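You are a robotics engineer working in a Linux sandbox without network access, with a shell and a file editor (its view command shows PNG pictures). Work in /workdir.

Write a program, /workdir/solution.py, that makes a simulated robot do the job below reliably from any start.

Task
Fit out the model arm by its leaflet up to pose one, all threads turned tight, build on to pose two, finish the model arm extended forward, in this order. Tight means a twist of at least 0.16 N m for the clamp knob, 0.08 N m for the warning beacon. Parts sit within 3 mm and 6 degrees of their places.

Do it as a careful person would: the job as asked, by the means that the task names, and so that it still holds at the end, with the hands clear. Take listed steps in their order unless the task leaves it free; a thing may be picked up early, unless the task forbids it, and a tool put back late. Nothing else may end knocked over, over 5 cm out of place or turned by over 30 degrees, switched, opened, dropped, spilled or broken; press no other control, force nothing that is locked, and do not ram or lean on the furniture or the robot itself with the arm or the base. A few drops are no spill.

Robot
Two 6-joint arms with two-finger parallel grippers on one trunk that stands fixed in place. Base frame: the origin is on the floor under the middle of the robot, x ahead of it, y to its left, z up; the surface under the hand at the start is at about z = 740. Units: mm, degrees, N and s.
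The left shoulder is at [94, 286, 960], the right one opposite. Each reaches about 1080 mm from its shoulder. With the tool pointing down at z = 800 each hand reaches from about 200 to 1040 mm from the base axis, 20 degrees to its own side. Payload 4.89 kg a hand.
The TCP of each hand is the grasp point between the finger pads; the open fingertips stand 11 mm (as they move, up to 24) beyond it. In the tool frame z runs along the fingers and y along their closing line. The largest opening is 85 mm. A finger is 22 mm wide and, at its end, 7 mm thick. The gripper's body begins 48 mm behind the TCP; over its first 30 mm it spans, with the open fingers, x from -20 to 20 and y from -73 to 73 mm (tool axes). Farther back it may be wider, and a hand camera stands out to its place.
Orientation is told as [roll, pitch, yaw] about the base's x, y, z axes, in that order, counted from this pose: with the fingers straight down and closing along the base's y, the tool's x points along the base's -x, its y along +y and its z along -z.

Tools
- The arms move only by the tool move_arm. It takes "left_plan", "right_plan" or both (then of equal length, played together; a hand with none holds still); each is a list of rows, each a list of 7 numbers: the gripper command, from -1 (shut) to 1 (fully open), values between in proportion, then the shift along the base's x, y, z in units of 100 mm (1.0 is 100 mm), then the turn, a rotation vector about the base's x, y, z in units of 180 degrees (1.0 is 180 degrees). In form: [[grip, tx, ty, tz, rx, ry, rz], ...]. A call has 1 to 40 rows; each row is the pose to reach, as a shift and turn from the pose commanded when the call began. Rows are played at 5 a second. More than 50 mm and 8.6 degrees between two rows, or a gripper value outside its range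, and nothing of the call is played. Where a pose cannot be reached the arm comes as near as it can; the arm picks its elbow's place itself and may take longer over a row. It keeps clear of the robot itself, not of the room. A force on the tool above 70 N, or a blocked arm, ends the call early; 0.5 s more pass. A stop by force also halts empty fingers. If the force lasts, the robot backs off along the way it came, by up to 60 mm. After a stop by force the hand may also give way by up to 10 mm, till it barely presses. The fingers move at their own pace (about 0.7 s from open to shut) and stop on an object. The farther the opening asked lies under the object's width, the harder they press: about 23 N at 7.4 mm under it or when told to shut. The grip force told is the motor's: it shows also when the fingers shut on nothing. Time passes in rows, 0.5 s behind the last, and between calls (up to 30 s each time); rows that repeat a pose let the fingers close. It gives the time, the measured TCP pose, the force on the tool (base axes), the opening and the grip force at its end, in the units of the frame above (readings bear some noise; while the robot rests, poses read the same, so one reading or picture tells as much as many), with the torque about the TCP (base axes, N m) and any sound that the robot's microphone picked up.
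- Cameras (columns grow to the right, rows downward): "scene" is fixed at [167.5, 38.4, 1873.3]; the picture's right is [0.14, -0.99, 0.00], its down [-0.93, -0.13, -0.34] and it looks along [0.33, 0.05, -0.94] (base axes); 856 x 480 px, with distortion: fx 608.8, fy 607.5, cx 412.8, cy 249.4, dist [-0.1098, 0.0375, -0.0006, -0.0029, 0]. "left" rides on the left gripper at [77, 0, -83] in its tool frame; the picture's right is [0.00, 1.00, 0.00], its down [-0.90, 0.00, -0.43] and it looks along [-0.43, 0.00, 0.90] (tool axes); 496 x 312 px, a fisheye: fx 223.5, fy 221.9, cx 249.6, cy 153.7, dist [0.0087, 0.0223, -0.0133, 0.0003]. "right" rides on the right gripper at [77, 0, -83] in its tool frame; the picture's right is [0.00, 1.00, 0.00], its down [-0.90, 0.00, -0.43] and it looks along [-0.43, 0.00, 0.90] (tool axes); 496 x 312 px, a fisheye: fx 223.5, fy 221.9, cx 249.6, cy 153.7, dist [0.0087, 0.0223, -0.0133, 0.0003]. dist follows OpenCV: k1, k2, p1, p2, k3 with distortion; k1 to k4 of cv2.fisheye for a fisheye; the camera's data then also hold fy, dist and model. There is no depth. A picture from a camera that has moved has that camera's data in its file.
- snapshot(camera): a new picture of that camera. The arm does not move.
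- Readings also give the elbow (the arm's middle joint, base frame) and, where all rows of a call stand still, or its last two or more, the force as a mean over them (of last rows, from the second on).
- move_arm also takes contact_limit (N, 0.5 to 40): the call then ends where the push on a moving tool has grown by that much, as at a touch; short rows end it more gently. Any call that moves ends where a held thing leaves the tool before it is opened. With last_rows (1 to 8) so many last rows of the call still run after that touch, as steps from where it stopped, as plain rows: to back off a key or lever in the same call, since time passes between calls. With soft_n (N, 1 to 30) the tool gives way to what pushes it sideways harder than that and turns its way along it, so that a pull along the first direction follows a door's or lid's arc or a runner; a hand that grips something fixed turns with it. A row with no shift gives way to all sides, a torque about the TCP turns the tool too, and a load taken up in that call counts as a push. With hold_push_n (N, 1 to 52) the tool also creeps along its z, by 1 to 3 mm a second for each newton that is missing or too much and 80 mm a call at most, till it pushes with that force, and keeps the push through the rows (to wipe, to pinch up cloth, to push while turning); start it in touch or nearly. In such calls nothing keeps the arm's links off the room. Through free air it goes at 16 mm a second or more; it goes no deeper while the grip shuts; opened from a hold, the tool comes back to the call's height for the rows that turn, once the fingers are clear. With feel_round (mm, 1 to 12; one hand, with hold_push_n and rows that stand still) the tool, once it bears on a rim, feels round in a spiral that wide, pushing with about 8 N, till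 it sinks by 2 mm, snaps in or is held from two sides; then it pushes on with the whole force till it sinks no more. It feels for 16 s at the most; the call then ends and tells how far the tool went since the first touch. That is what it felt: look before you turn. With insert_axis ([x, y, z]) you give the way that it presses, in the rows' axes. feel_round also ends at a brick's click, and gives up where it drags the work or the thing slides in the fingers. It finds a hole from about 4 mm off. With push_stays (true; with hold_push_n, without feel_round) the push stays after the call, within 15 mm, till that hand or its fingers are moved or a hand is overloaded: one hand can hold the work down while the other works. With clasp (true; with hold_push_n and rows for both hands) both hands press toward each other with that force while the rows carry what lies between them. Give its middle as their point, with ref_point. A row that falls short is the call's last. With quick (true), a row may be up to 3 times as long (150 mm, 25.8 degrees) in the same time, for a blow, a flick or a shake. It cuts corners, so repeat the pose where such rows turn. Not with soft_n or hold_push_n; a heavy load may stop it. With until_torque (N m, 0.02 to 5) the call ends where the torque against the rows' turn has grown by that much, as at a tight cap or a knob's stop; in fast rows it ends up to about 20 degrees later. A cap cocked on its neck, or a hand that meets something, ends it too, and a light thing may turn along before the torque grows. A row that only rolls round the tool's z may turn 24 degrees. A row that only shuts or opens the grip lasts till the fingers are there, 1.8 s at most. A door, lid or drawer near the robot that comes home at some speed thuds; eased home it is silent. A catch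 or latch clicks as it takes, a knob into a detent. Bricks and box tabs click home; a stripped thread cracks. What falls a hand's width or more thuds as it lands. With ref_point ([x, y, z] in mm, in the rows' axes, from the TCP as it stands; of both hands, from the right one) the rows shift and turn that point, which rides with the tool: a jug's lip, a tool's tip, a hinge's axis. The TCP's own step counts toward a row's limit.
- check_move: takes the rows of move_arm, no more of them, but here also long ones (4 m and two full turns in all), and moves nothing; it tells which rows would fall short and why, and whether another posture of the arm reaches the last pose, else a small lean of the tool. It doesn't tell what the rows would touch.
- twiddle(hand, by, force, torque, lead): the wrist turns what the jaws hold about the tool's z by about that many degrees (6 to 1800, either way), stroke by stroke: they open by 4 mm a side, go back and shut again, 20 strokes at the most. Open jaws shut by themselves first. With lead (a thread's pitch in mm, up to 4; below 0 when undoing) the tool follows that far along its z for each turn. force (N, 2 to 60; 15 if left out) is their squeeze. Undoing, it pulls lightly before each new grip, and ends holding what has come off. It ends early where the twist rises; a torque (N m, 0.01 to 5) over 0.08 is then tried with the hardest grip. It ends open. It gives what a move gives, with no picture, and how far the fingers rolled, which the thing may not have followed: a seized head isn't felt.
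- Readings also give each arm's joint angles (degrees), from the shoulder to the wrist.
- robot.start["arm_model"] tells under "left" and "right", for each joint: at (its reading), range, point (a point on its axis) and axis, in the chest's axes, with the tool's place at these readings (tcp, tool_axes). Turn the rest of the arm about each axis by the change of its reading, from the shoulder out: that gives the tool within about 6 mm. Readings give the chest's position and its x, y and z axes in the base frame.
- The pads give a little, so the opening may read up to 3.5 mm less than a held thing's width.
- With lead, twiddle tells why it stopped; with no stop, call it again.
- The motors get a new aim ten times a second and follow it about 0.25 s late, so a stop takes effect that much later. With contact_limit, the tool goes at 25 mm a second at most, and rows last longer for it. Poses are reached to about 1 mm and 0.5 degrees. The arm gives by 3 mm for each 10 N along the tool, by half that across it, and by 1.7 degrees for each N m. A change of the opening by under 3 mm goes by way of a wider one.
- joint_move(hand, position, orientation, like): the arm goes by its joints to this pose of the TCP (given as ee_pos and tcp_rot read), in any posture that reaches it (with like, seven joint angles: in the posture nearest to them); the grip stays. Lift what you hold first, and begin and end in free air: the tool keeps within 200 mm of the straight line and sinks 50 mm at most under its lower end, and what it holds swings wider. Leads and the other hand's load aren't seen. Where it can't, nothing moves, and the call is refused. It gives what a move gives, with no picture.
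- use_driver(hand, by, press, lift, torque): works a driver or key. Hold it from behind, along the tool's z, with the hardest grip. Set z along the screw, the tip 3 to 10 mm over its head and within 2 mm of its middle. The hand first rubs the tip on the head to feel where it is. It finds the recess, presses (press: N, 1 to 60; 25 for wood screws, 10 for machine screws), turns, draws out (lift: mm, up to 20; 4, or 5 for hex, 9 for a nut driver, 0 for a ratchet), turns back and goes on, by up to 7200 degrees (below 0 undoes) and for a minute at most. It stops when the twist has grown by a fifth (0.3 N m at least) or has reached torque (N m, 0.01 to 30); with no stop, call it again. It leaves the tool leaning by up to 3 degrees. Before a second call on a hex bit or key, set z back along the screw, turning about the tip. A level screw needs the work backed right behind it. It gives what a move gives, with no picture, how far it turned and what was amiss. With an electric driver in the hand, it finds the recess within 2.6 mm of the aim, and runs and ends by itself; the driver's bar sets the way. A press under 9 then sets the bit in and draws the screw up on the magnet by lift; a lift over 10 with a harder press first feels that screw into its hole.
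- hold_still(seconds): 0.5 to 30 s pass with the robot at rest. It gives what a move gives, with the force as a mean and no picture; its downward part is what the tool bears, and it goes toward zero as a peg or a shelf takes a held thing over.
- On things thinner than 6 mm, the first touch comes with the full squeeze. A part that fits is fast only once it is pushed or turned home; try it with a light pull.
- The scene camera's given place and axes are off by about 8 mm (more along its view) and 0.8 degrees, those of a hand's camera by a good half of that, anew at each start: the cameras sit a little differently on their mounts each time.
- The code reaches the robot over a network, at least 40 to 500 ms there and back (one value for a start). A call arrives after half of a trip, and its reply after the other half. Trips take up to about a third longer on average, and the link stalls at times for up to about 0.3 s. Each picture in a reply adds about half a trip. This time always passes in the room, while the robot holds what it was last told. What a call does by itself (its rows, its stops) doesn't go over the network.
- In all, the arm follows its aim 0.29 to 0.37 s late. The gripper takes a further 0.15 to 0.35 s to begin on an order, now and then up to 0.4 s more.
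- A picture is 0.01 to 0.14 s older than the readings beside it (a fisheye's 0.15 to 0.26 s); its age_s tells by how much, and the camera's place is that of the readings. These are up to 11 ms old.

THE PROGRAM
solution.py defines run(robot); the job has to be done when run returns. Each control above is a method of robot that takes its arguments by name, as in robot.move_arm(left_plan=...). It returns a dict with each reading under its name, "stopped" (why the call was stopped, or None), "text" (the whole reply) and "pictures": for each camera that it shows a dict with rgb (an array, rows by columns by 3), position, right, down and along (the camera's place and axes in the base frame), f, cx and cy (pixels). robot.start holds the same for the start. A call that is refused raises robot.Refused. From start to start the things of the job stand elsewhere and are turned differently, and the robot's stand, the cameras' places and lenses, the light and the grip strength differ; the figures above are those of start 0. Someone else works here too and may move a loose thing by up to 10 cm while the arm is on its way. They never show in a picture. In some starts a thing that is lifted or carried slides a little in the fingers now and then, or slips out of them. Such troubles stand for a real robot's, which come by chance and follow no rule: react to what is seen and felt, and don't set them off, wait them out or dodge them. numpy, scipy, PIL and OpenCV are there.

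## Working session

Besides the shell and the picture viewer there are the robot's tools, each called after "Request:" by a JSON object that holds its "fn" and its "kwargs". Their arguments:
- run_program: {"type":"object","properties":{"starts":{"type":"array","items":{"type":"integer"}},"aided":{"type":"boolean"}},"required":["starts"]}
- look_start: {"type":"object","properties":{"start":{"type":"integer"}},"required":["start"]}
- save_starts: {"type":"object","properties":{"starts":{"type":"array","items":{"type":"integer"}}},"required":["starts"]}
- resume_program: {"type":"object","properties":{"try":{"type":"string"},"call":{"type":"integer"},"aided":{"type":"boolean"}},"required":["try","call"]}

Start 0 reads:
time_s: 0.0
left_ee_pos: [609.1, 422.2, 1063.8]
left_tcp_rot: [0.0, 0.0, 0.0]
left_wrist_force: [0.3, 0.6, 0.0]
left_wrist_torque: [0.01, 0.01, 0.01]
left_finger_gap: 85.1
left_gripper_force: 0.1
left_joint angles: [-14.4, 6.5, 0.0, 94.8, 101.2, 90.0, -14.4]
left_elbow: [110.8, 420.8, 1382.3]
right_ee_pos: [612.0, -141.0, 1078.3]
right_tcp_rot: [0.0, 0.0, 0.0]
right_wrist_force: [-0.3, 0.3, 0.7]
right_wrist_torque: [0.0, 0.0, -0.01]
right_finger_gap: 85.4
right_gripper_force: 0.0
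right_joint angles: [14.3, 15.7, 0.0, 81.5, 97.2, 90.0, 14.3]
right_elbow: [167.9, -386.7, 1370.7]
chest position: [-0.2, 0.0, 959.9]
chest axes: [[1.0, 0.0, 0.0], [0.0, 1.0, 0.0], [0.0, 0.0, 1.0]]
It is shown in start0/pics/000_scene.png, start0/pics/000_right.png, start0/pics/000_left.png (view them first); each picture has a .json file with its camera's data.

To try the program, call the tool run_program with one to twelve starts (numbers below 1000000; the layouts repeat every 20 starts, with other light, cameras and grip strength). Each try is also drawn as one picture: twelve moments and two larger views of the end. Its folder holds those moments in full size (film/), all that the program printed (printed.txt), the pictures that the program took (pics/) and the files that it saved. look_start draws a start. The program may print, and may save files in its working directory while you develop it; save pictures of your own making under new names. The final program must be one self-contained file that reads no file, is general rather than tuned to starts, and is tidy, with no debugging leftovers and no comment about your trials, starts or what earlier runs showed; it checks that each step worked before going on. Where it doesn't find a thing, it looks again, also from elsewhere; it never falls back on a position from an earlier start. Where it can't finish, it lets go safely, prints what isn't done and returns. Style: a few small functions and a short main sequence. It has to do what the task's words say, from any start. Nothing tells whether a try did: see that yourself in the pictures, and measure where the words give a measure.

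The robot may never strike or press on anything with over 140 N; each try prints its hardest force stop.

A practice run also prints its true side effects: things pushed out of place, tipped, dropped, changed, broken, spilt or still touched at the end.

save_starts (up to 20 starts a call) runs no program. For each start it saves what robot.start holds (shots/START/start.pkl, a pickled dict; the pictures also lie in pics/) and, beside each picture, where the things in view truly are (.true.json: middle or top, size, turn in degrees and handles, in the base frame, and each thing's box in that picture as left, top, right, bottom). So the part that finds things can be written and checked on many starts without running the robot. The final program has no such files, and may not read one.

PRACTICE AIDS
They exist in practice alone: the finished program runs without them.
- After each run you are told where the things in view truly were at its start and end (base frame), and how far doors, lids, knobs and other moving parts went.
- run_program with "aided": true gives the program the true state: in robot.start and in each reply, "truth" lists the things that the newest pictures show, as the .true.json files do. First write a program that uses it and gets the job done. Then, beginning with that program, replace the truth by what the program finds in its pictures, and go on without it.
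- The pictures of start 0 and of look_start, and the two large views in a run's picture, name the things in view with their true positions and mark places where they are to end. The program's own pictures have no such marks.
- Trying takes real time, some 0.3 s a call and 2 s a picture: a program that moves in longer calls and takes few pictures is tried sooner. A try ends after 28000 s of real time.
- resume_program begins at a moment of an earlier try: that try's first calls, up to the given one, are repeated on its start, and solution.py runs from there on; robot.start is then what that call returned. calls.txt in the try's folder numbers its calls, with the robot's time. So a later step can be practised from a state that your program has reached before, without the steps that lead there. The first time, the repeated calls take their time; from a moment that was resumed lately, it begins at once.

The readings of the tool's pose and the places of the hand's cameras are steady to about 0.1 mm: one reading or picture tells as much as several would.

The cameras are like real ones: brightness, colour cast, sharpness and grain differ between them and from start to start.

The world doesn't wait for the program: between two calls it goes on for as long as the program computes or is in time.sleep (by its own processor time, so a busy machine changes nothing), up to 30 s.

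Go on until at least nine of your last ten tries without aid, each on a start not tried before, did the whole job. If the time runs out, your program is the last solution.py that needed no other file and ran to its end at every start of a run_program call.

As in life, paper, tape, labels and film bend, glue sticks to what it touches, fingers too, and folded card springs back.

```bash
cd /workdir; ls -laR . | head -50; cat start0/pics/*.json; nproc; free -g; python3 -c "import cv2, scipy, numpy; print(cv2.__version__, scipy.__version__, numpy.__version__)"
```

```text
.:
total 16
drwxr-xr-x  4 agent agent 4096 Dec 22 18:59 .
drwxr-xr-x 22 root  root  4096 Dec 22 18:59 ..
drwxr-xr-x  2 agent agent 4096 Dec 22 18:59 pics
drwxr-xr-x  3 agent agent 4096 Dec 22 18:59 start0

./pics:
total 8
drwxr-xr-x 2 agent agent 4096 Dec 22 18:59 .
drwxr-xr-x 4 agent agent 4096 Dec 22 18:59 ..

./start0:
total 12
drwxr-xr-x 3 agent agent 4096 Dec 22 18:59 .
drwxr-xr-x 4 agent agent 4096 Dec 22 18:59 ..
drwxr-xr-x 2 agent agent 4096 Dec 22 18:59 pics

./start0/pics:
total 1020
drwxr-xr-x 2 agent agent   4096 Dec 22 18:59 .
drwxr-xr-x 3 agent agent   4096 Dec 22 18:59 ..
-rw-r--r-- 1 agent agent    270 Jan  1  1970 000_left.json
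-rw-r--r-- 1 agent agent 240986 Jan  1  1970 000_left.png
-rw-r--r-- 1 agent agent    269 Jan  1  1970 000_right.json
-rw-r--r-- 1 agent agent 246813 Jan  1  1970 000_right.png
-rw-r--r-- 1 agent agent    273 Jan  1  1970 000_scene.json
-rw-r--r-- 1 agent agent 530452 Jan  1  1970 000_scene.png
{"position": [533.1, 422.2, 1147.6], "right": [0.0004, 1.0, 0.0001], "down": [0.9028, -0.0004, 0.4302], "along": [0.4302, -0.0001, -0.9028], "f": 223.5, "cx": 249.6, "cy": 153.7, "fy": 221.9, "dist": [0.0087, 0.0223, -0.0133, 0.0003], "model": "fisheye", "age_s": 0.205}{"position": [534.6, -141.1, 1160.5], "right": [0.0002, 1.0, 0.0002], "down": [0.9028, -0.0004, 0.4301], "along": [0.4301, 0.0002, -0.9028], "f": 223.5, "cx": 249.6, "cy": 153.7, "fy": 221.9, "dist": [0.0087, 0.0223, -0.0133, 0.0003], "model": "fisheye", "age_s": 0.22}{"position": [167.5, 38.4, 1873.3], "right": [0.1414, -0.99, 0.0], "down": [-0.9323, -0.1331, -0.3362], "along": [0.3329, 0.0475, -0.9418], "f": 608.8, "cx": 412.8, "cy": 249.4, "fy": 607.5, "dist": [-0.1098, 0.0375, -0.0006, -0.0029, 0], "model": "radial", "age_s": 0.112}2
               total        used        free      shared  buff/cache   available
Mem:               3           0           3           0           0           3
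Swap:              0           0           0
4.12.0 1.16.1 2.3.5
```

View /workdir/start0/pics/000_scene.png

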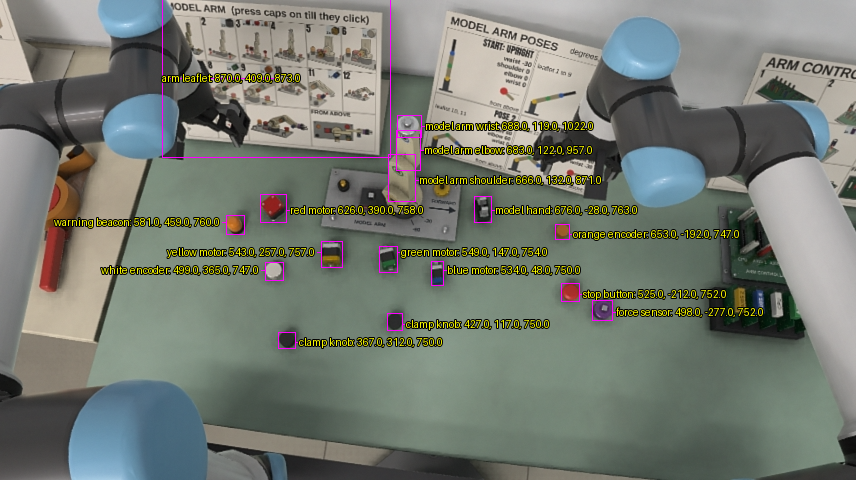

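View /workdir/start0/pics/000_right.png

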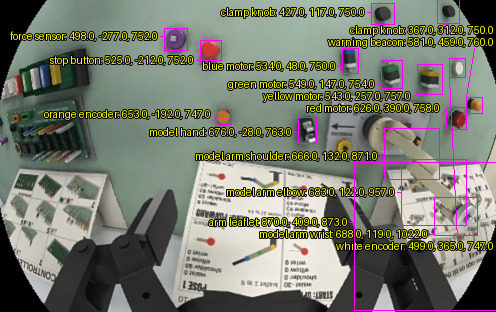

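View /workdir/start0/pics/000_left.png

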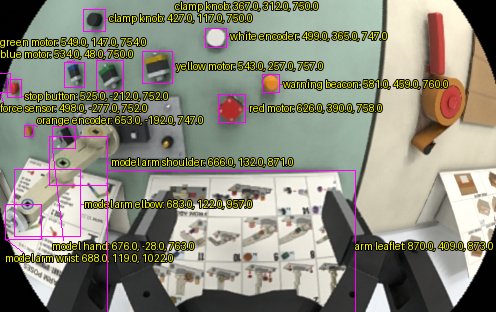

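Request:
{"fn": "save_starts", "kwargs": {"starts": [0,1,2,3,4,5,6,7,8,9,10,11,12,13,14,15,16,17,18,19]}}

```text
shots/0: start.pkl, pics/000_scene.true.json, pics/000_right.true.json, pics/000_left.true.json
shots/1: start.pkl, pics/000_scene.true.json, pics/000_right.true.json, pics/000_left.true.json
shots/2: start.pkl, pics/000_scene.true.json, pics/000_right.true.json, pics/000_left.true.json
shots/3: start.pkl, pics/000_scene.true.json, pics/000_right.true.json, pics/000_left.true.json
shots/4: start.pkl, pics/000_scene.true.json, pics/000_right.true.json, pics/000_left.true.json
shots/5: start.pkl, pics/000_scene.true.json, pics/000_right.true.json, pics/000_left.true.json
shots/6: start.pkl, pics/000_scene.true.json, pics/000_right.true.json, pics/000_left.true.json
shots/7: start.pkl, pics/000_scene.true.json, pics/000_right.true.json, pics/000_left.true.json
shots/8: start.pkl, pics/000_scene.true.json, pics/000_right.true.json, pics/000_left.true.json
shots/9: start.pkl, pics/000_scene.true.json, pics/000_right.true.json, pics/000_left.true.json
shots/10: start.pkl, pics/000_scene.true.json, pics/000_right.true.json, pics/000_left.true.json
shots/11: start.pkl, pics/000_scene.true.json, pics/000_right.true.json, pics/000_left.true.json
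shots/12: start.pkl, pics/000_scene.true.json, pics/000_right.true.json, pics/000_left.true.json
shots/13: start.pkl, pics/000_scene.true.json, pics/000_right.true.json, pics/000_left.true.json
shots/14: start.pkl, pics/000_scene.true.json, pics/000_right.true.json, pics/000_left.true.json
shots/15: start.pkl, pics/000_scene.true.json, pics/000_right.true.json, pics/000_left.true.json
shots/16: start.pkl, pics/000_scene.true.json, pics/000_right.true.json, pics/000_left.true.json
shots/17: start.pkl, pics/000_scene.true.json, pics/000_right.true.json, pics/000_left.true.json
shots/18: start.pkl, pics/000_scene.true.json, pics/000_right.true.json, pics/000_left.true.json
shots/19: start.pkl, pics/000_scene.true.json, pics/000_right.true.json, pics/000_left.true.json
```

Request:
{"fn": "look_start", "kwargs": {"start": 1}}

```text
time_s: 0.0
left_ee_pos: [507.9, 237.1, 1073.1]
left_tcp_rot: [0.0, 0.0, 0.0]
left_wrist_force: [-0.3, -0.3, -0.1]
left_wrist_torque: [-0.04, -0.02, -0.01]
left_finger_gap: 85.5
left_gripper_force: 0.0
left_joint angles: [6.1, -2.8, 0.0, 103.0, 100.2, 90.0, 6.1]
left_elbow: [36.3, 414.2, 1382.2]
right_ee_pos: [661.2, -203.2, 1002.0]
right_tcp_rot: [0.0, 0.0, 0.0]
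right_wrist_force: [-0.1, -0.3, 0.0]
right_wrist_torque: [-0.02, 0.01, 0.02]
right_finger_gap: 85.3
right_gripper_force: 0.2
right_joint angles: [7.7, 20.6, 0.0, 86.2, 106.9, 90.0, 7.7]
right_elbow: [208.8, -392.8, 1360.7]
chest position: [-0.1, 0.1, 960.0]
chest axes: [[1.0, 0.0, 0.0], [0.0, 1.0, 0.0], [0.0, 0.0, 1.0]]
pictures: runs/002_start1/pics/000_scene.png, runs/002_start1/pics/000_right.png, runs/002_start1/pics/000_left.png
```

```bash
cd /workdir; ls -R shots/0 runs; cat shots/0/pics/000_scene.true.json; echo; python3 -c "
import pickle
d=pickle.load(open('shots/0/start.pkl','rb'))
for k,v in d.items():
    if k!='pictures': print(k, v)
for k,v in d['pictures'].items():
    print(k, {a:(b if a!='rgb' else b.shape) for a,b in v.items()})
"
```

```text
runs:
002_start1

runs/002_start1:
pics

runs/002_start1/pics:
000_left.json
000_left.png
000_right.json
000_right.png
000_scene.json
000_scene.png

shots/0:
pics
start.pkl

shots/0/pics:
000_left.json
000_left.png
000_left.true.json
000_right.json
000_right.png
000_right.true.json
000_scene.json
000_scene.png
000_scene.true.json
{"time_s": 0.0, "things": [{"name": "clamp knob", "centre": [367.0, 312.0, 750.0], "size": [28.0, 28.0, 20.0], "yaw": 34.0, "tilt": 0, "foot_top_z": [740.0, 760.0], "box": [278, 332, 295, 348]}, {"name": "clamp knob", "centre": [427.0, 117.0, 750.0], "size": [28.0, 28.0, 20.0], "yaw": -92.0, "tilt": 0, "foot_top_z": [740.0, 760.0], "box": [387, 313, 402, 330]}, {"name": "warning beacon", "centre": [581.0, 459.0, 760.0], "size": [29.0, 29.0, 41.0], "yaw": -155.0, "tilt": 0, "foot_top_z": [740.0, 781.0], "box": [226, 215, 244, 234]}, {"name": "stop button", "centre": [525.0, -212.0, 752.0], "size": [34.0, 34.0, 24.0], "yaw": -175.0, "tilt": 0, "foot_top_z": [740.0, 764.0], "box": [561, 283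, 579, 301]}, {"name": "red motor", "centre": [626.0, 390.0, 758.0], "size": [35.0, 35.0, 36.0], "yaw": 49.0, "tilt": 0, "foot_top_z": [740.0, 776.0], "box": [260, 194, 286, 222]}, {"name": "yellow motor", "centre": [543.0, 257.0, 757.0], "size": [35.0, 35.0, 52.0], "yaw": -82.0, "tilt": 90, "foot_top_z": [740.0, 775.0], "box": [321, 241, 342, 267]}, {"name": "white encoder", "centre": [499.0, 365.0, 747.0], "size": [32.0, 32.0, 15.0], "yaw": -73.0, "tilt": 0, "foot_top_z": [740.0, 755.0], "box": [265, 262, 283, 280]}, {"name": "green motor", "centre": [549.0, 147.0, 754.0], "size": [28.0, 28.0, 52.0], "yaw": -68.0, "tilt": 90, "foot_top_z": [740.0, 768.0], "box": [379, 246, 397, 272]}, {"name": "orange encoder", "centre": [653.0, -192.0, 747.0], "size": [26.0, 26.0, 15.0], "yaw": -68.0, "tilt": 0, "foot_top_z": [740.0, 755.0], "box": [555, 224, 569, 239]}, {"name": "blue motor", "centre": [534.0, 48.0, 750.0], "size": [20.0, 20.0, 44.0], "yaw": -78.0, "tilt": 90, "foot_top_z": [740.0, 760.0], "box": [431, 261, 443, 285]}, {"name": "force sensor", "centre": [498.0, -277.0, 752.0], "size": [36.0, 36.0, 24.0], "yaw": 81.0, "tilt": 0, "foot_top_z": [740.0, 764.0], "box": [592, 300, 612, 320]}, {"name": "model hand", "centre": [676.0, -28.0, 763.0], "size": [42.0, 26.0, 46.0], "yaw": -165.0, "tilt": 0, "foot_top_z": [740.0, 786.0], "box": [474, 196, 491, 222]}, {"name": "model arm wrist", "centre": [688.0, 119.0, 1022.0], "moves": "turns", "axis": [0.87, -0.5, 0.0], "pivot": [670.0, 130.0, 1005.0], "now": -0.0, "shut_open": [-100.0, 100.0], "box": [397, 115, 421, 137]}, {"name": "model arm elbow", "centre": [683.0, 122.0, 957.0], "moves": "turns", "axis": [0.87, -0.5, 0.0], "pivot": [670.0, 130.0, 920.0], "now": 0.0, "shut_open": [-30.0, 135.0], "box": [396, 130, 420, 170]},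 {"name": "model arm shoulder", "centre": [666.0, 132.0, 871.0], "moves": "turns", "axis": [0.87, -0.5, 0.0], "pivot": [670.0, 130.0, 830.0], "now": 0.0, "shut_open": [-30.0, 90.0], "box": [388, 154, 415, 201]}, {"name": "arm leaflet", "centre": [870.0, 409.0, 873.0], "size": [420.0, 193.0, 265.0], "yaw": -89.0, "tilt": 0, "foot_top_z": [740.0, 1005.0], "box": [162, -6, 390, 157]}]}
stopped None
text time_s: 0.0
left_ee_pos: [609.1, 422.2, 1063.8]
left_tcp_rot: [0.0, 0.0, 0.0]
left_wrist_force: [0.3, 0.6, 0.0]
left_wrist_torque: [0.01, 0.01, 0.01]
left_finger_gap: 85.1
left_gripper_force: 0.1
left_joint angles: [-14.4, 6.5, 0.0, 94.8, 101.2, 90.0, -14.4]
left_elbow: [110.8, 420.8, 1382.3]
right_ee_pos: [612.0, -141.0, 1078.3]
right_tcp_rot: [0.0, 0.0, 0.0]
right_wrist_force: [-0.3, 0.3, 0.7]
right_wrist_torque: [0.0, 0.0, -0.01]
right_finger_gap: 85.4
right_gripper_force: 0.0
right_joint angles: [14.3, 15.7, 0.0, 81.5, 97.2, 90.0, 14.3]
right_elbow: [167.9, -386.7, 1370.7]
chest position: [-0.2, 0.0, 959.9]
chest axes: [[1.0, 0.0, 0.0], [0.0, 1.0, 0.0], [0.0, 0.0, 1.0]]
time_s 0.0
left_ee_pos [609.1, 422.2, 1063.8]
left_tcp_rot [0.0, 0.0, 0.0]
left_wrist_force [0.3, 0.6, 0.0]
left_wrist_torque [0.01, 0.01, 0.01]
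left_finger_gap 85.1
left_gripper_force 0.1
left_joint angles [-14.4, 6.5, 0.0, 94.8, 101.2, 90.0, -14.4]
left_elbow [110.8, 420.8, 1382.3]
right_ee_pos [612.0, -141.0, 1078.3]
right_tcp_rot [0.0, 0.0, 0.0]
right_wrist_force [-0.3, 0.3, 0.7]
right_wrist_torque [0.0, 0.0, -0.01]
right_finger_gap 85.4
right_gripper_force 0.0
right_joint angles [14.3, 15.7, 0.0, 81.5, 97.2, 90.0, 14.3]
right_elbow [167.9, -386.7, 1370.7]
chest position [-0.2, 0.0, 959.9]
chest axes [[1.0, 0.0, 0.0], [0.0, 1.0, 0.0], [0.0, 0.0, 1.0]]
arm_model {'left': {'at': [-14.37, 6.48, 0.0, 94.76, 101.24, 90.0, -14.37], 'range': [[-170.0, 170.0], [-95.0, 112.0], [0.0, 0.0], [2.0, 164.0], [-66.0, 273.0], [-170.0, 170.0], [-175.0, 175.0]], 'point': [[60.0, 420.0, 0.0], [94.2, 286.3, 0.0], [94.2, 286.3, 0.0], [108.2, 425.1, 422.3], [480.7, 520.5, 345.9], [512.2, 397.5, 345.9], [609.1, 422.3, 245.9]], 'axis': [[0.0, 0.0, -1.0], [-0.2481, 0.9687, 0.0], [0.0, 0.0, 0.0], [-0.2481, 0.9687, 0.0], [0.2481, -0.9687, 0.0], [0.9687, 0.2481, -0.0001], [0.0, 0.0001, 1.0]], 'slides': [False, False, False, False, False, False, False], 'tcp': [609.1, 422.3, 103.8], 'tool_axes': [[-1.0, 0.0, 0.0], [0.0, 1.0, -0.0001], [0.0, -0.0001, -1.0]]}, 'right': {'at': [14.29, 15.65, 0.0, 81.53, 97.18, 90.0, 14.29], 'range': [[-170.0, 170.0], [-95.0, 112.0], [0.0, 0.0], [2.0, 164.0], [-66.0, 273.0], [-170.0, 170.0], [-175.0, 175.0]], 'point': [[60.0, -420.0, 0.0], [25.9, -286.3, 0.0], [25.9, -286.3, 0.0], [169.4, -384.9, 409.2], [546.3, -288.9, 360.2], [514.9, -165.8, 360.2], [611.8, -141.1, 260.2]], 'axis': [[0.0, 0.0, 1.0], [-0.2469, 0.969, 0.0], [0.0, 0.0, 0.0], [-0.2469, 0.969, 0.0], [0.2469, -0.969, 0.0], [-0.969, -0.2469, 0.0], [0.0, 0.0, -1.0]], 'slides': [False, False, False, False, False, False, False], 'tcp': [611.8, -141.1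, 118.2], 'tool_axes': [[-1.0, -0.0001, 0.0], [-0.0001, 1.0, 0.0], [0.0, 0.0, -1.0]]}}
scene {'position': array([ 167.5,   38.4, 1873.3]), 'right': array([ 0.1414, -0.99  ,  0.    ]), 'down': array([-0.9323, -0.1331, -0.3362]), 'along': array([ 0.3329,  0.0475, -0.9418]), 'f': 608.8, 'cx': 412.8, 'cy': 249.4, 'fy': 607.5, 'dist': array([-0.1098,  0.0375, -0.0006, -0.0029,  0.    ]), 'model': 'radial', 'age_s': 0.112, 'rgb': (480, 856, 3)}
right {'position': array([ 534.6, -141.1, 1160.5]), 'right': array([2.e-04, 1.e+00, 2.e-04]), 'down': array([ 9.028e-01, -4.000e-04,  4.301e-01]), 'along': array([ 4.301e-01,  2.000e-04, -9.028e-01]), 'f': 223.5, 'cx': 249.6, 'cy': 153.7, 'fy': 221.9, 'dist': array([ 0.0087,  0.0223, -0.0133,  0.0003]), 'model': 'fisheye', 'age_s': 0.22, 'rgb': (312, 496, 3)}
left {'position': array([ 533.1,  422.2, 1147.6]), 'right': array([4.e-04, 1.e+00, 1.e-04]), 'down': array([ 9.028e-01, -4.000e-04,  4.302e-01]), 'along': array([ 4.302e-01, -1.000e-04, -9.028e-01]), 'f': 223.5, 'cx': 249.6, 'cy': 153.7, 'fy': 221.9, 'dist': array([ 0.0087,  0.0223, -0.0133,  0.0003]), 'model': 'fisheye', 'age_s': 0.205, 'rgb': (312, 496, 3)}
```

View /workdir/runs/002_start1/pics/000_scene.png

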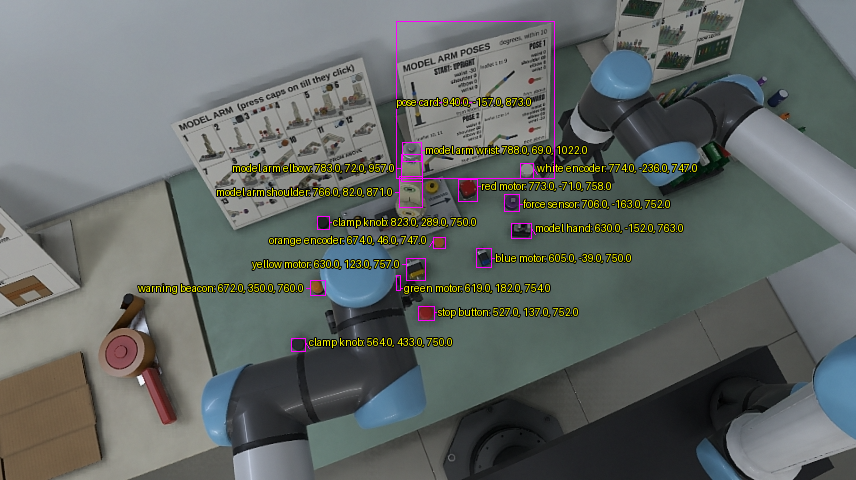

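```bash
cd /workdir; mkdir -p v; cat > mont.py <<'E'
import sys
from PIL import Image
def mont(files,out,cols=2,scale=1.0):
    ims=[Image.open(f).convert('RGB') if isinstance(f,str) else Image.fromarray(f) for f in files]
    ims=[i.resize((int(i.width*scale),int(i.height*scale)),Image.LANCZOS) for i in ims]
    w=max(i.width for i in ims);h=max(i.height for i in ims)
    rows=(len(ims)+cols-1)//cols
    M=Image.new('RGB',(w*cols,h*rows))
    for k,i in enumerate(ims): M.paste(i,((k%cols)*w,(k//cols)*h))
    M.save(out)
if __name__=='__main__':
    mont(sys.argv[4:],sys.argv[1],int(sys.argv[2]),float(sys.argv[3]))
E
python3 mont.py v/a.png 2 1 shots/{0,2,3,4,5,6}/pics/000_scene.png
python3 - <<'E'
import json,pickle
for s in range(20):
    T={}
    for c in ['scene','left','right']:
        for t in json.load(open(f'shots/{s}/pics/000_{c}.true.json'))['things']:
            T[t['name']+(str(t['centre'][0]) if 'knob' in t['name'] else '')]=t
    d=pickle.load(open(f'shots/{s}/start.pkl','rb'))
    sh=T.get('model arm shoulder')
    print(s, len(T), sh and (sh['pivot'],sh['axis']), d['pictures']['scene']['position'], [ (k,T[k]['centre'],T[k]['yaw']) for k in T if k in('arm leaflet','pose card')], [k for k in T if 'waist' in k or 'base' in k])
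E
```

```text
0 16 ([670.0, 130.0, 830.0], [0.87, -0.5, 0.0]) [ 167.5   38.4 1873.3] [('arm leaflet', [870.0, 409.0, 873.0], -89.0)] []
1 16 ([770.0, 80.0, 830.0], [0.87, -0.5, 0.0]) [ 379.8  223.1 1822.7] [('pose card', [940.0, -157.0, 873.0], -92.0)] []
2 16 ([720.0, -20.0, 830.0], [0.87, -0.5, 0.0]) [ 285.7 -102.1 1844.7] [] []
3 16 ([670.0, 80.0, 830.0], [0.87, -0.5, 0.0]) [ 298.   -18.8 1825.8] [] []
4 16 ([770.0, -20.0, 830.0], [0.87, -0.5, 0.0]) [2.6870e+02 1.6000e+00 1.8076e+03] [] []
5 16 ([670.0, 80.0, 830.0], [0.87, -0.5, 0.0]) [ 261.2    2.9 1816.8] [('pose card', [839.0, -172.0, 873.0], -98.0)] []
6 16 ([720.0, 30.0, 830.0], [0.87, -0.5, 0.0]) [ 222.7  -30.5 1801.7] [] []
7 16 ([820.0, -70.0, 830.0], [0.87, -0.5, 0.0]) [ 360.7  -20.8 1855.9] [('pose card', [994.0, -394.0, 873.0], -90.0)] []
8 16 ([770.0, -20.0, 830.0], [0.87, -0.5, 0.0]) [ 372.4 -201.4 1921.5] [('pose card', [967.0, -309.0, 873.0], -89.0)] []
9 16 ([670.0, 80.0, 830.0], [0.87, -0.5, 0.0]) [  50.1  -62.7 2178.5] [] []
10 16 ([670.0, 80.0, 830.0], [0.87, -0.5, 0.0]) [  80.9  856.2 1205. ] [] []
11 16 ([770.0, 130.0, 830.0], [0.87, -0.5, 0.0]) [ 100.7  965.8 1078.8] [] []
12 16 ([670.0, -20.0, 830.0], [0.87, -0.5, 0.0]) [  -21.7 -1148.6  1282.9] [('arm leaflet', [864.0, 198.0, 873.0], -89.0)] []
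13 16 ([720.0, 80.0, 830.0], [0.87, -0.5, 0.0]) [ 229.1  949.  1252.5] [('arm leaflet', [920.0, 381.0, 873.0], -86.0)] []
14 16 ([770.0, 30.0, 830.0], [0.87, -0.5, 0.0]) [ 458.2  -74.2 1805.8] [] []
15 16 ([770.0, 30.0, 830.0], [0.87, -0.5, 0.0]) [  75.2 -597.9 1270.6] [] []
16 16 ([720.0, 130.0, 830.0], [0.87, -0.5, 0.0]) [ -74.1  840.6 1094. ] [] []
17 16 ([670.0, 30.0, 830.0], [0.87, -0.5, 0.0]) [ 240.2  882.1 1294.6] [] []
18 16 ([670.0, -20.0, 830.0], [0.87, -0.5, 0.0]) [ 225.9 -106.4 1846.5] [] []
19 16 ([670.0, 30.0, 830.0], [0.87, -0.5, 0.0]) [ 166.5  895.7 1155.9] [] []
```

View /workdir/v/a.png

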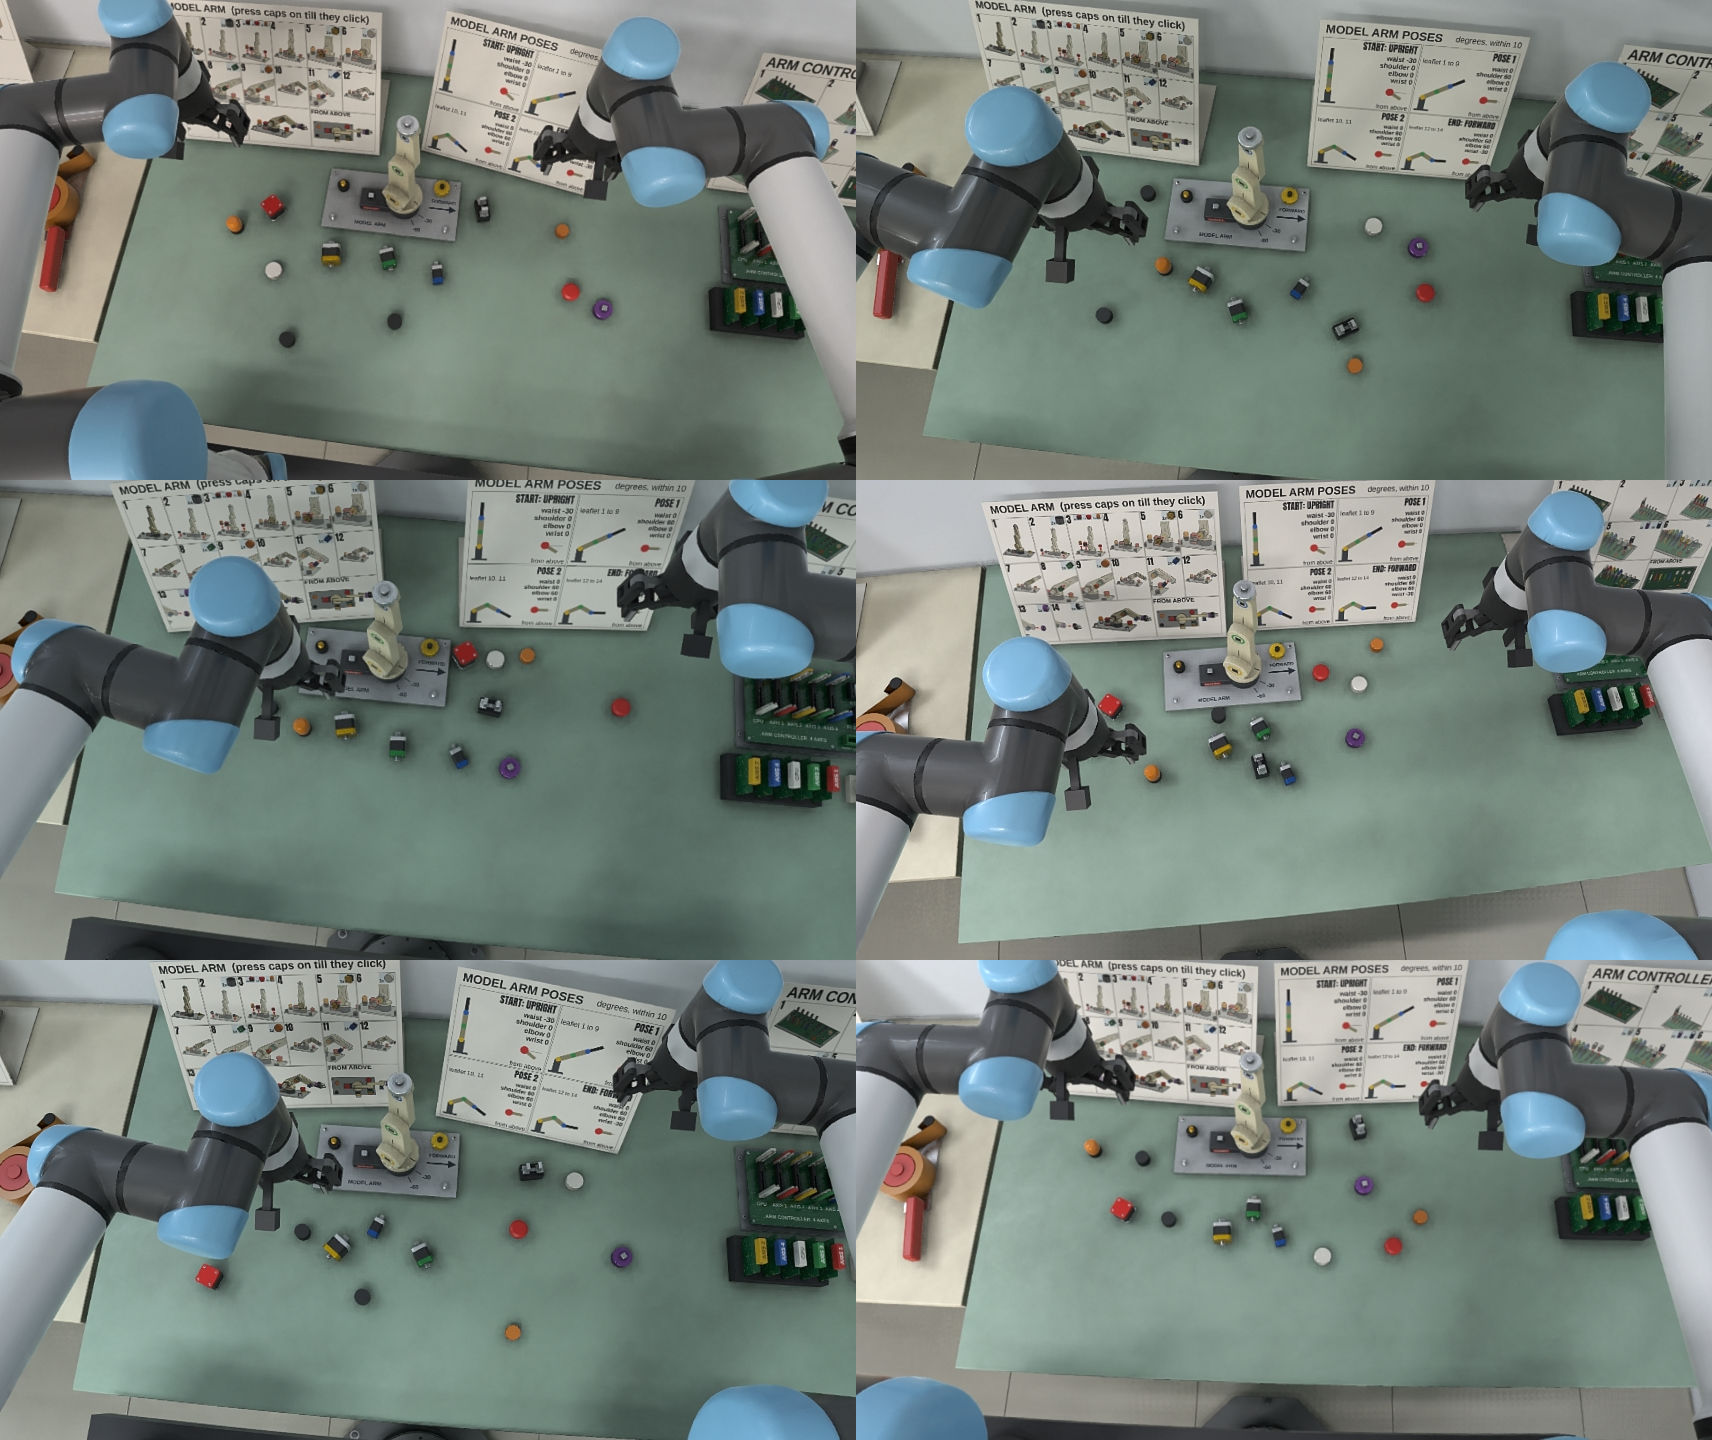

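```bash
cd /workdir; python3 mont.py v/a.png 2 1 shots/{10,11,12,13,15,16,17,19}/pics/000_scene.png;  python3 mont.py v/b.png 2 1 shots/{7,8,9,14,18,1}/pics/000_scene.png
```

```text
(no output)
```

View /workdir/v/a.png

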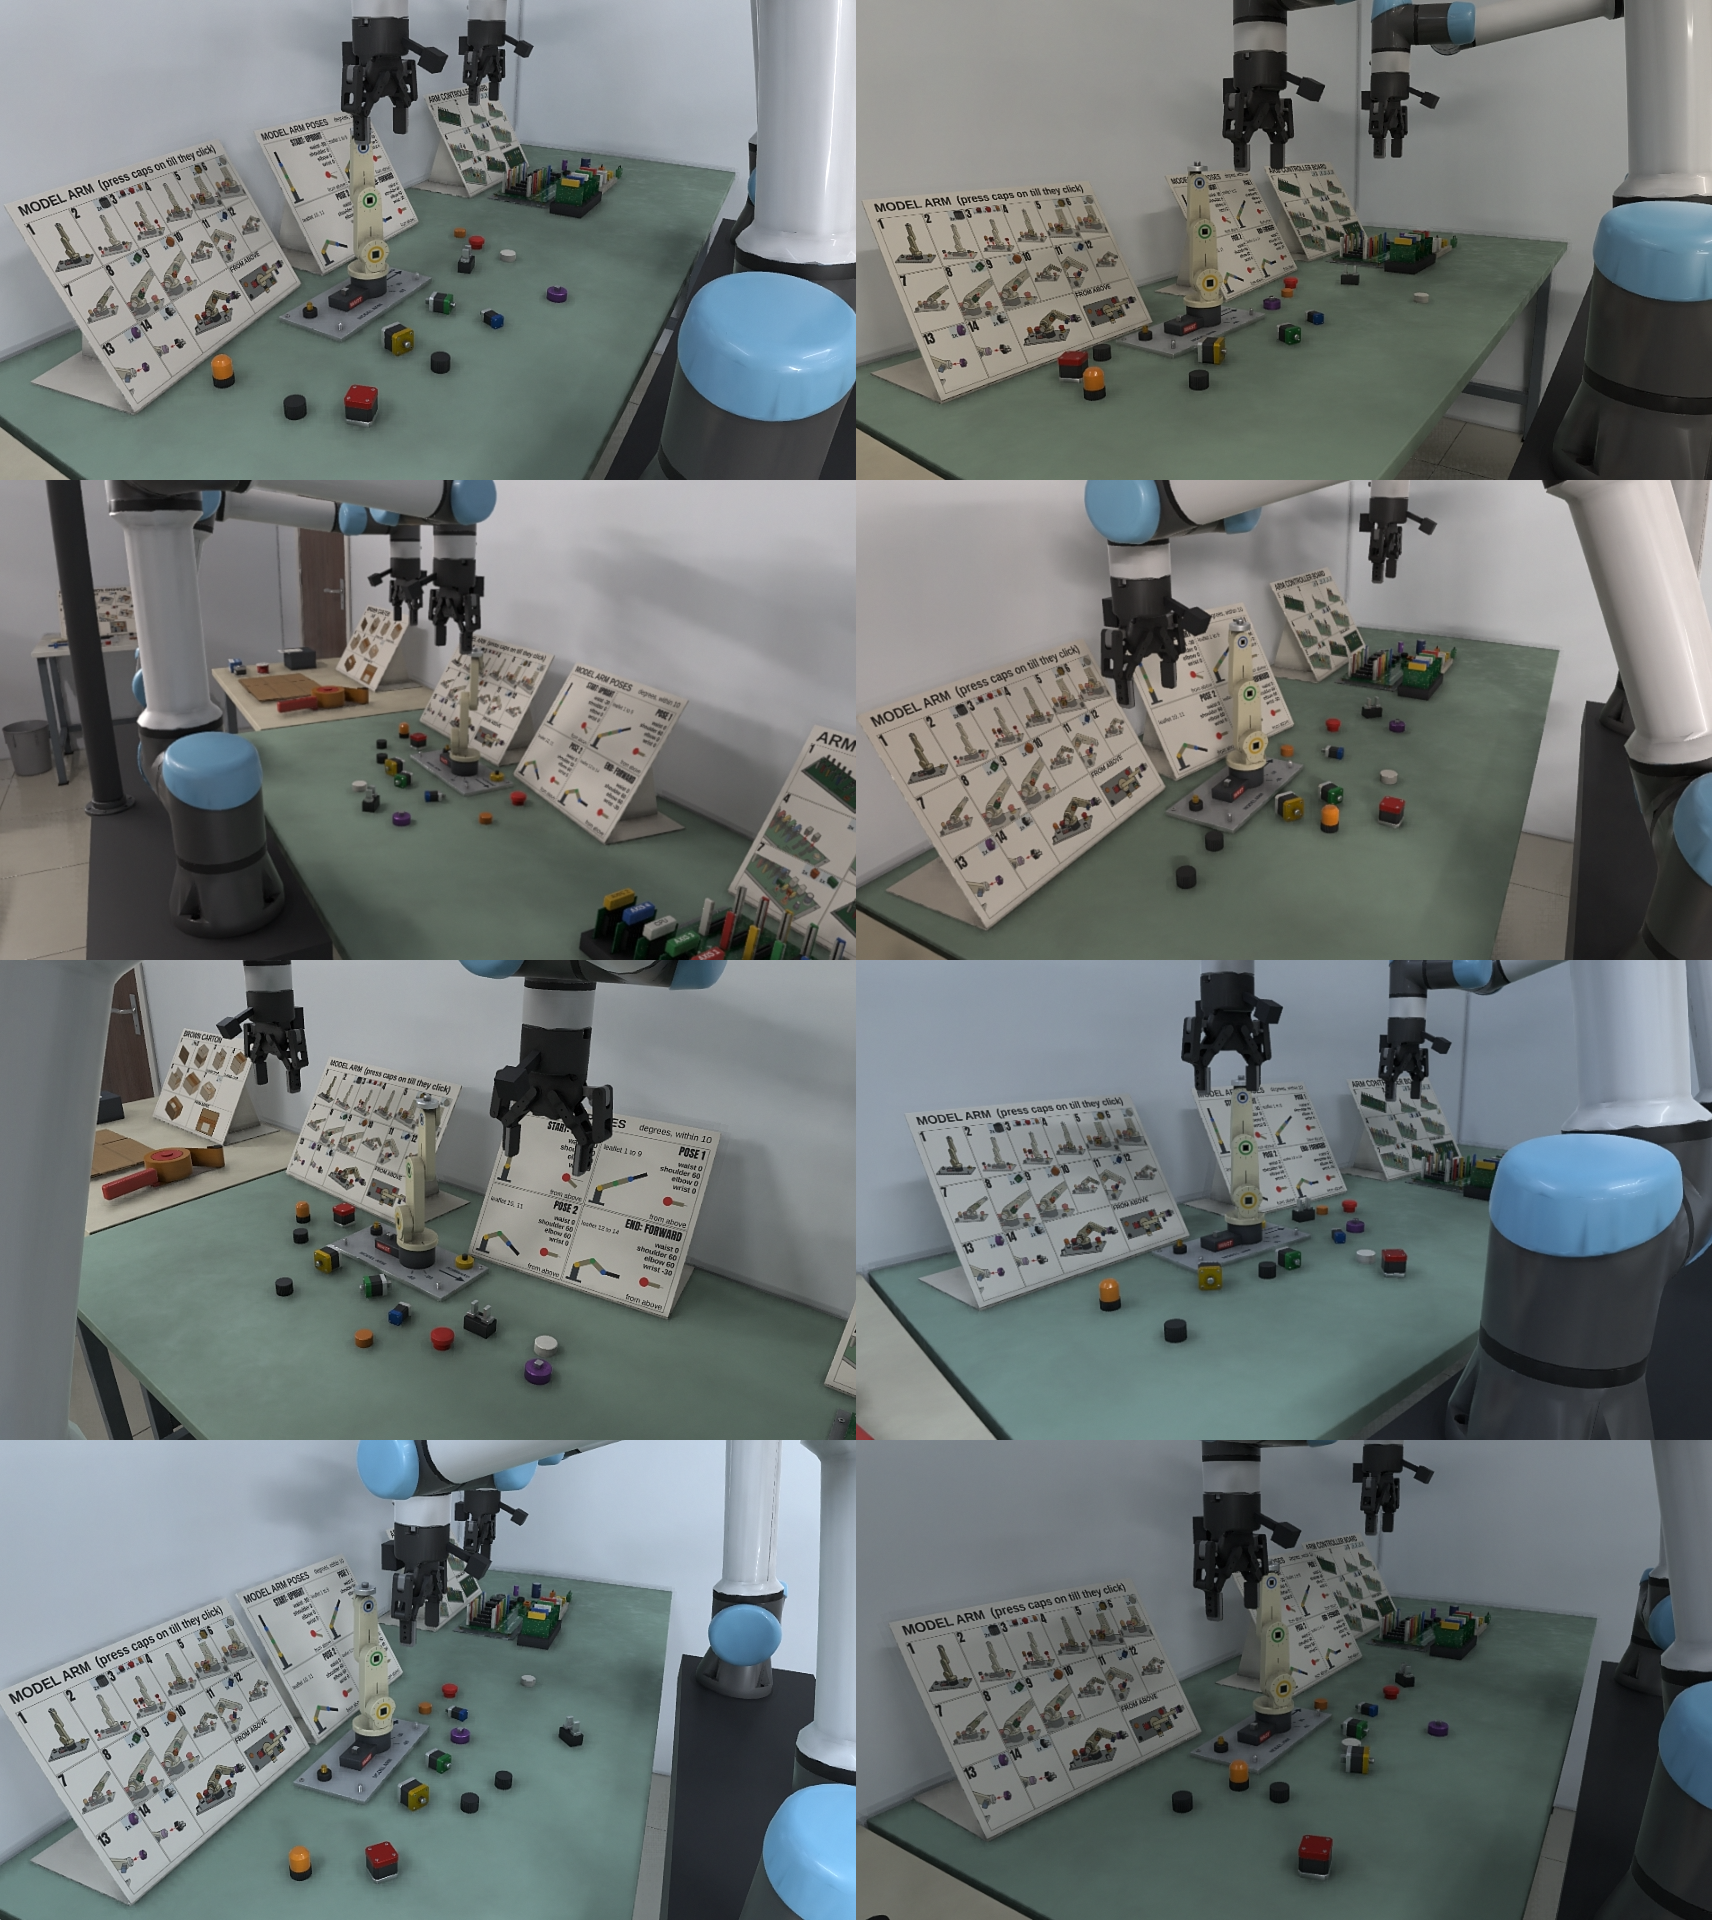

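```bash
cd /workdir; cat > lib0.py <<'E'
import numpy as np, cv2, pickle, time
from scipy.spatial.transform import Rotation as Rot
R0 = np.diag([-1., 1., -1.])
def rpy(r=0,p=0,y=0): return Rot.from_euler('xyz',[r,p,y],degrees=True).as_matrix()@R0
def to_rpy(R): return Rot.from_matrix(R@R0).as_euler('xyz',degrees=True)
CAMP=np.array([77.,0,-83]); CAMA=np.array([-0.4302,0,0.9028])
class Bot:
    def __init__(s,robot):
        s.r=robot; s.last=robot.start; s.grip={'left':1.,'right':1.}; s.n=0
    def pose(s,h): return np.array(s.last[h+'_ee_pos'],float), rpy(*s.last[h+'_tcp_rot'])
    def go(s,h,p,R=None,grip=None,step=45,**kw):
        p0,Rr=s.pose(h); R=Rr if R is None else R
        if grip is not None: s.grip[h]=grip
        d=np.array(p,float)-p0; w=Rot.from_matrix(R@Rr.T).as_rotvec(degrees=True)
        n=int(max(1,np.ceil(np.linalg.norm(d)/step),np.ceil(np.linalg.norm(w)/8)))
        rows=[[s.grip[h],*(d*(i+1)/n/100),*(w*(i+1)/n/180)] for i in range(n)]
        s.last=s.r.move_arm(**{h+'_plan':[list(map(float,x)) for x in rows]},**kw)
        p1,R1=s.pose(h)
        print(h,'go',np.round(p,1),'err',np.round(p1-p,1),np.round(Rot.from_matrix(R1@R.T).as_rotvec(degrees=True),1),s.last['stopped'],list(s.last['pictures']) if 'pictures' in s.last else None)
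        return s.last
    def look(s,h,target,dist,R):
        c=np.array(target,float)-dist*(R@CAMA); return s.go(h,c-R@CAMP,R)
    def snap(s,cam,name):
        o=s.r.snapshot(camera=cam); pic=o['pictures'][cam]
        pickle.dump(o,open(name+'.pkl','wb'))
        return pic
E
cat > main.py <<'E'
def run(robot):
    b=Bot(robot)
    print(time.time())
    o=b.go('left',[600,420,1080],grip=-1); print(o['text']); print(o.keys())
    R=rpy(0,-33,0)
    up=np.array([0.5,0,0.866]); c=np.array([850,409,873.])
    b.look('left',c,300,R); b.snap('left','L_all'); print(time.time())
    for i,v in enumerate([80,-10,-100]):
        for j,u in enumerate([140,0,-140][::1 if i%2==0 else -1]):
            b.look('left',c+up*(v-10)+[0,u,0],165,R); b.snap('left',f'L_{v}_{u}')
    b.look('left',c,300,R)
    print(time.time())
    b.go('right',[600,-200,1080],grip=-1)
    b.look('right',[830,-150,873],280,R); b.snap('right','P_all')
    print(time.time())
E
cat lib0.py main.py > solution.py
```

```text
(no output)
```

Request:
{"fn": "run_program", "kwargs": {"starts": [0], "aided": true}}

```text
start 0: the program ran to its end; ended at 27 s after 25 calls; force stops 0; side effects: none; picture: runs/003_start0/film.png
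truly, at the start (base frame, mm): clamp knob middle [367.0, 312.0, 750.0], turned 34.0 degrees; clamp knob middle [427.0, 117.0, 750.0], turned -92.0 degrees; warning beacon middle [581.0, 459.0, 760.0], turned -155.0 degrees; stop button middle [525.0, -212.0, 752.0], turned -175.0 degrees; red motor middle [626.0, 390.0, 758.0], turned 49.0 degrees; yellow motor middle [543.0, 257.0, 757.0], turned -82.0 degrees; white encoder middle [499.0, 365.0, 747.0], turned -73.0 degrees; green motor middle [549.0, 147.0, 754.0], turned -68.0 degrees; orange encoder middle [653.0, -192.0, 747.0], turned -68.0 degrees; blue motor middle [534.0, 48.0, 750.0], turned -78.0 degrees; force sensor middle [498.0, -277.0, 752.0], turned 81.0 degrees; model hand middle [676.0, -28.0, 763.0], turned -165.0 degrees; model arm wrist middle [688.0, 119.0, 1022.0], turned to -0.0 degrees (shut -100.0, open 100.0); model arm elbow middle [683.0, 122.0, 957.0], turned to 0.0 degrees (shut -30.0, open 135.0); model arm shoulder middle [666.0, 132.0, 871.0], turned to 0.0 degrees (shut -30.0, open 90.0); arm leaflet middle [870.0, 409.0, 873.0], turned -89.0 degrees
truly, at the end (base frame, mm): clamp knob middle [367.0, 312.0, 750.0], turned 34.0 degrees; clamp knob middle [427.0, 117.0, 750.0], turned -92.0 degrees; warning beacon middle [581.0, 459.0, 760.0], turned -155.0 degrees; stop button middle [525.0, -212.0, 752.0], turned -175.0 degrees; red motor middle [626.0, 390.0, 758.0], turned 49.0 degrees; yellow motor middle [543.0, 257.0, 757.0], turned -82.0 degrees; white encoder middle [499.0, 365.0, 747.0], turned -73.0 degrees; green motor middle [549.0, 147.0, 754.0], turned -68.0 degrees; orange encoder middle [653.0, -192.0, 747.0], turned -68.0 degrees; blue motor middle [534.0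, 48.0, 750.0], turned -78.0 degrees; force sensor middle [498.0, -277.0, 752.0], turned 81.0 degrees; model hand middle [676.0, -28.0, 763.0], turned -165.0 degrees; arm leaflet middle [870.0, 409.0, 873.0], turned -89.0 degrees; pose card middle [865.0, -83.0, 873.0], turned -100.0 degrees; model arm wrist middle [688.0, 119.0, 1022.0], turned to -0.0 degrees (shut -100.0, open 100.0); model arm elbow middle [683.0, 122.0, 957.0], turned to 0.0 degrees (shut -30.0, open 135.0)
truly, parts that move: model arm wrist turns from -100 (shut) to 100 (open) degrees: -0 at the start, -0 to -0 on the way, -0 at the end; model arm elbow turns from -30 (shut) to 135 (open) degrees: 0 at the start, 0 to 0 on the way, 0 at the end; model arm shoulder turns from -30 (shut) to 90 (open) degrees: 0 at the start, 0 to 0 on the way, 0 at the end; model arm turret turns from -30 (shut) to 30 (open) degrees: -0 at the start, -0 to -0 on the way, -0 at the end
1797966276.6824114
left go [ 600  420 1080] err [ 0.6  0.5 -0.6] [ 0.  -0.1  0. ] None []
time_s: 1.6
left_ee_pos: [600.6, 420.5, 1079.4]
left_tcp_rot: [0.0, -0.1, 0.0]
left_wrist_force: [-0.5, 0.0, -0.3]
left_wrist_torque: [0.02, -0.01, -0.02]
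left_finger_gap: 0.0
left_gripper_force: 18.3
left_joint angles: [-14.5, 4.9, 0.0, 94.3, 99.3, 90.0, -14.5]
left_elbow: [98.0, 422.9, 1382.5]
right_ee_pos: [612.0, -140.9, 1078.3]
right_tcp_rot: [0.0, 0.0, 0.0]
right_wrist_force: [0.1, -0.2, -0.6]
right_wrist_torque: [0.0, -0.02, 0.02]
right_finger_gap: 85.4
right_gripper_force: 0.1
right_joint angles: [14.3, 15.7, 0.0, 81.5, 97.2, 90.0, 14.3]
right_elbow: [167.9, -386.7, 1370.7]
left joints allow a turn about the tool's z of: [160.0, -190.0]
chest position: [-0.2, 0.0, 959.9]
chest axes: [[1.0, 0.0, 0.0], [0.0, 1.0, 0.0], [0.0, 0.0, 1.0]]
dict_keys(['stopped', 'text', 'time_s', 'left_ee_pos', 'left_tcp_rot', 'left_wrist_force', 'left_wrist_torque', 'left_finger_gap', 'left_gripper_force', 'left_joint angles', 'left_elbow', 'right_ee_pos', 'right_tcp_rot', 'right_wrist_force', 'right_wrist_torque', 'right_finger_gap', 'right_gripper_force', 'right_joint angles', 'right_elbow', "left joints allow a turn about the tool's z of", 'chest position', 'chest axes', 'truth', 'pictures'])
left go [ 704.   409.  1002.2] err [-0.7 -0.5  0.6] [-0.   0.4  0.1] None []
1797966279.038479
left go [854.1 549.  992.2] err [ 0.6  1.2 -0.6] [ 0.1 -0.3  0.1] None []
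left go [854.1 409.  992.2] err [-0.4  0.1 -0.1] [-0.  -0.2 -0.1] None []
left go [854.1 269.  992.2] err [-0.1 -1.4  0.3] [-0.2  0.3 -0. ] None []
left go [809.1 269.  914.3] err [0.5 0.9 0.1] [-0.1 -0.3 -0.1] None []
left go [809.1 409.  914.3] err [ 0.5 -0.8  0.4] [ 0.3  0.3 -0.1] None []
left go [809.1 549.  914.3] err [-1.2  0.5  0.2] [-0.1 -0.2 -0.2] None []
left go [764.1 549.  836.3] err [-0.7 -0.6 -0.1] [ 0.1 -0.2  0.5] None []
left go [764.1 409.  836.3] err [-0.   0.4  0.2] [-0.1  0.4 -0.2] None []
left go [764.1 269.  836.3] err [ 0.9  0.1 -1.1] [-0.  -0.1 -0.1] None []
left go [ 704.   409.  1002.2] err [-0.3 -0.2 -0.1] [-0.1 -0.1 -0.2] None []
1797966292.8837497
right go [ 600 -200 1080] err [-0.3 -0.4 -0.4] [ 0.3 -0.1  0. ] None []
right go [ 701.1 -150.   991.7] err [-0.5  0.6  0.4] [-0.3 -0.1 -0.1] None []
1797966295.358105
```

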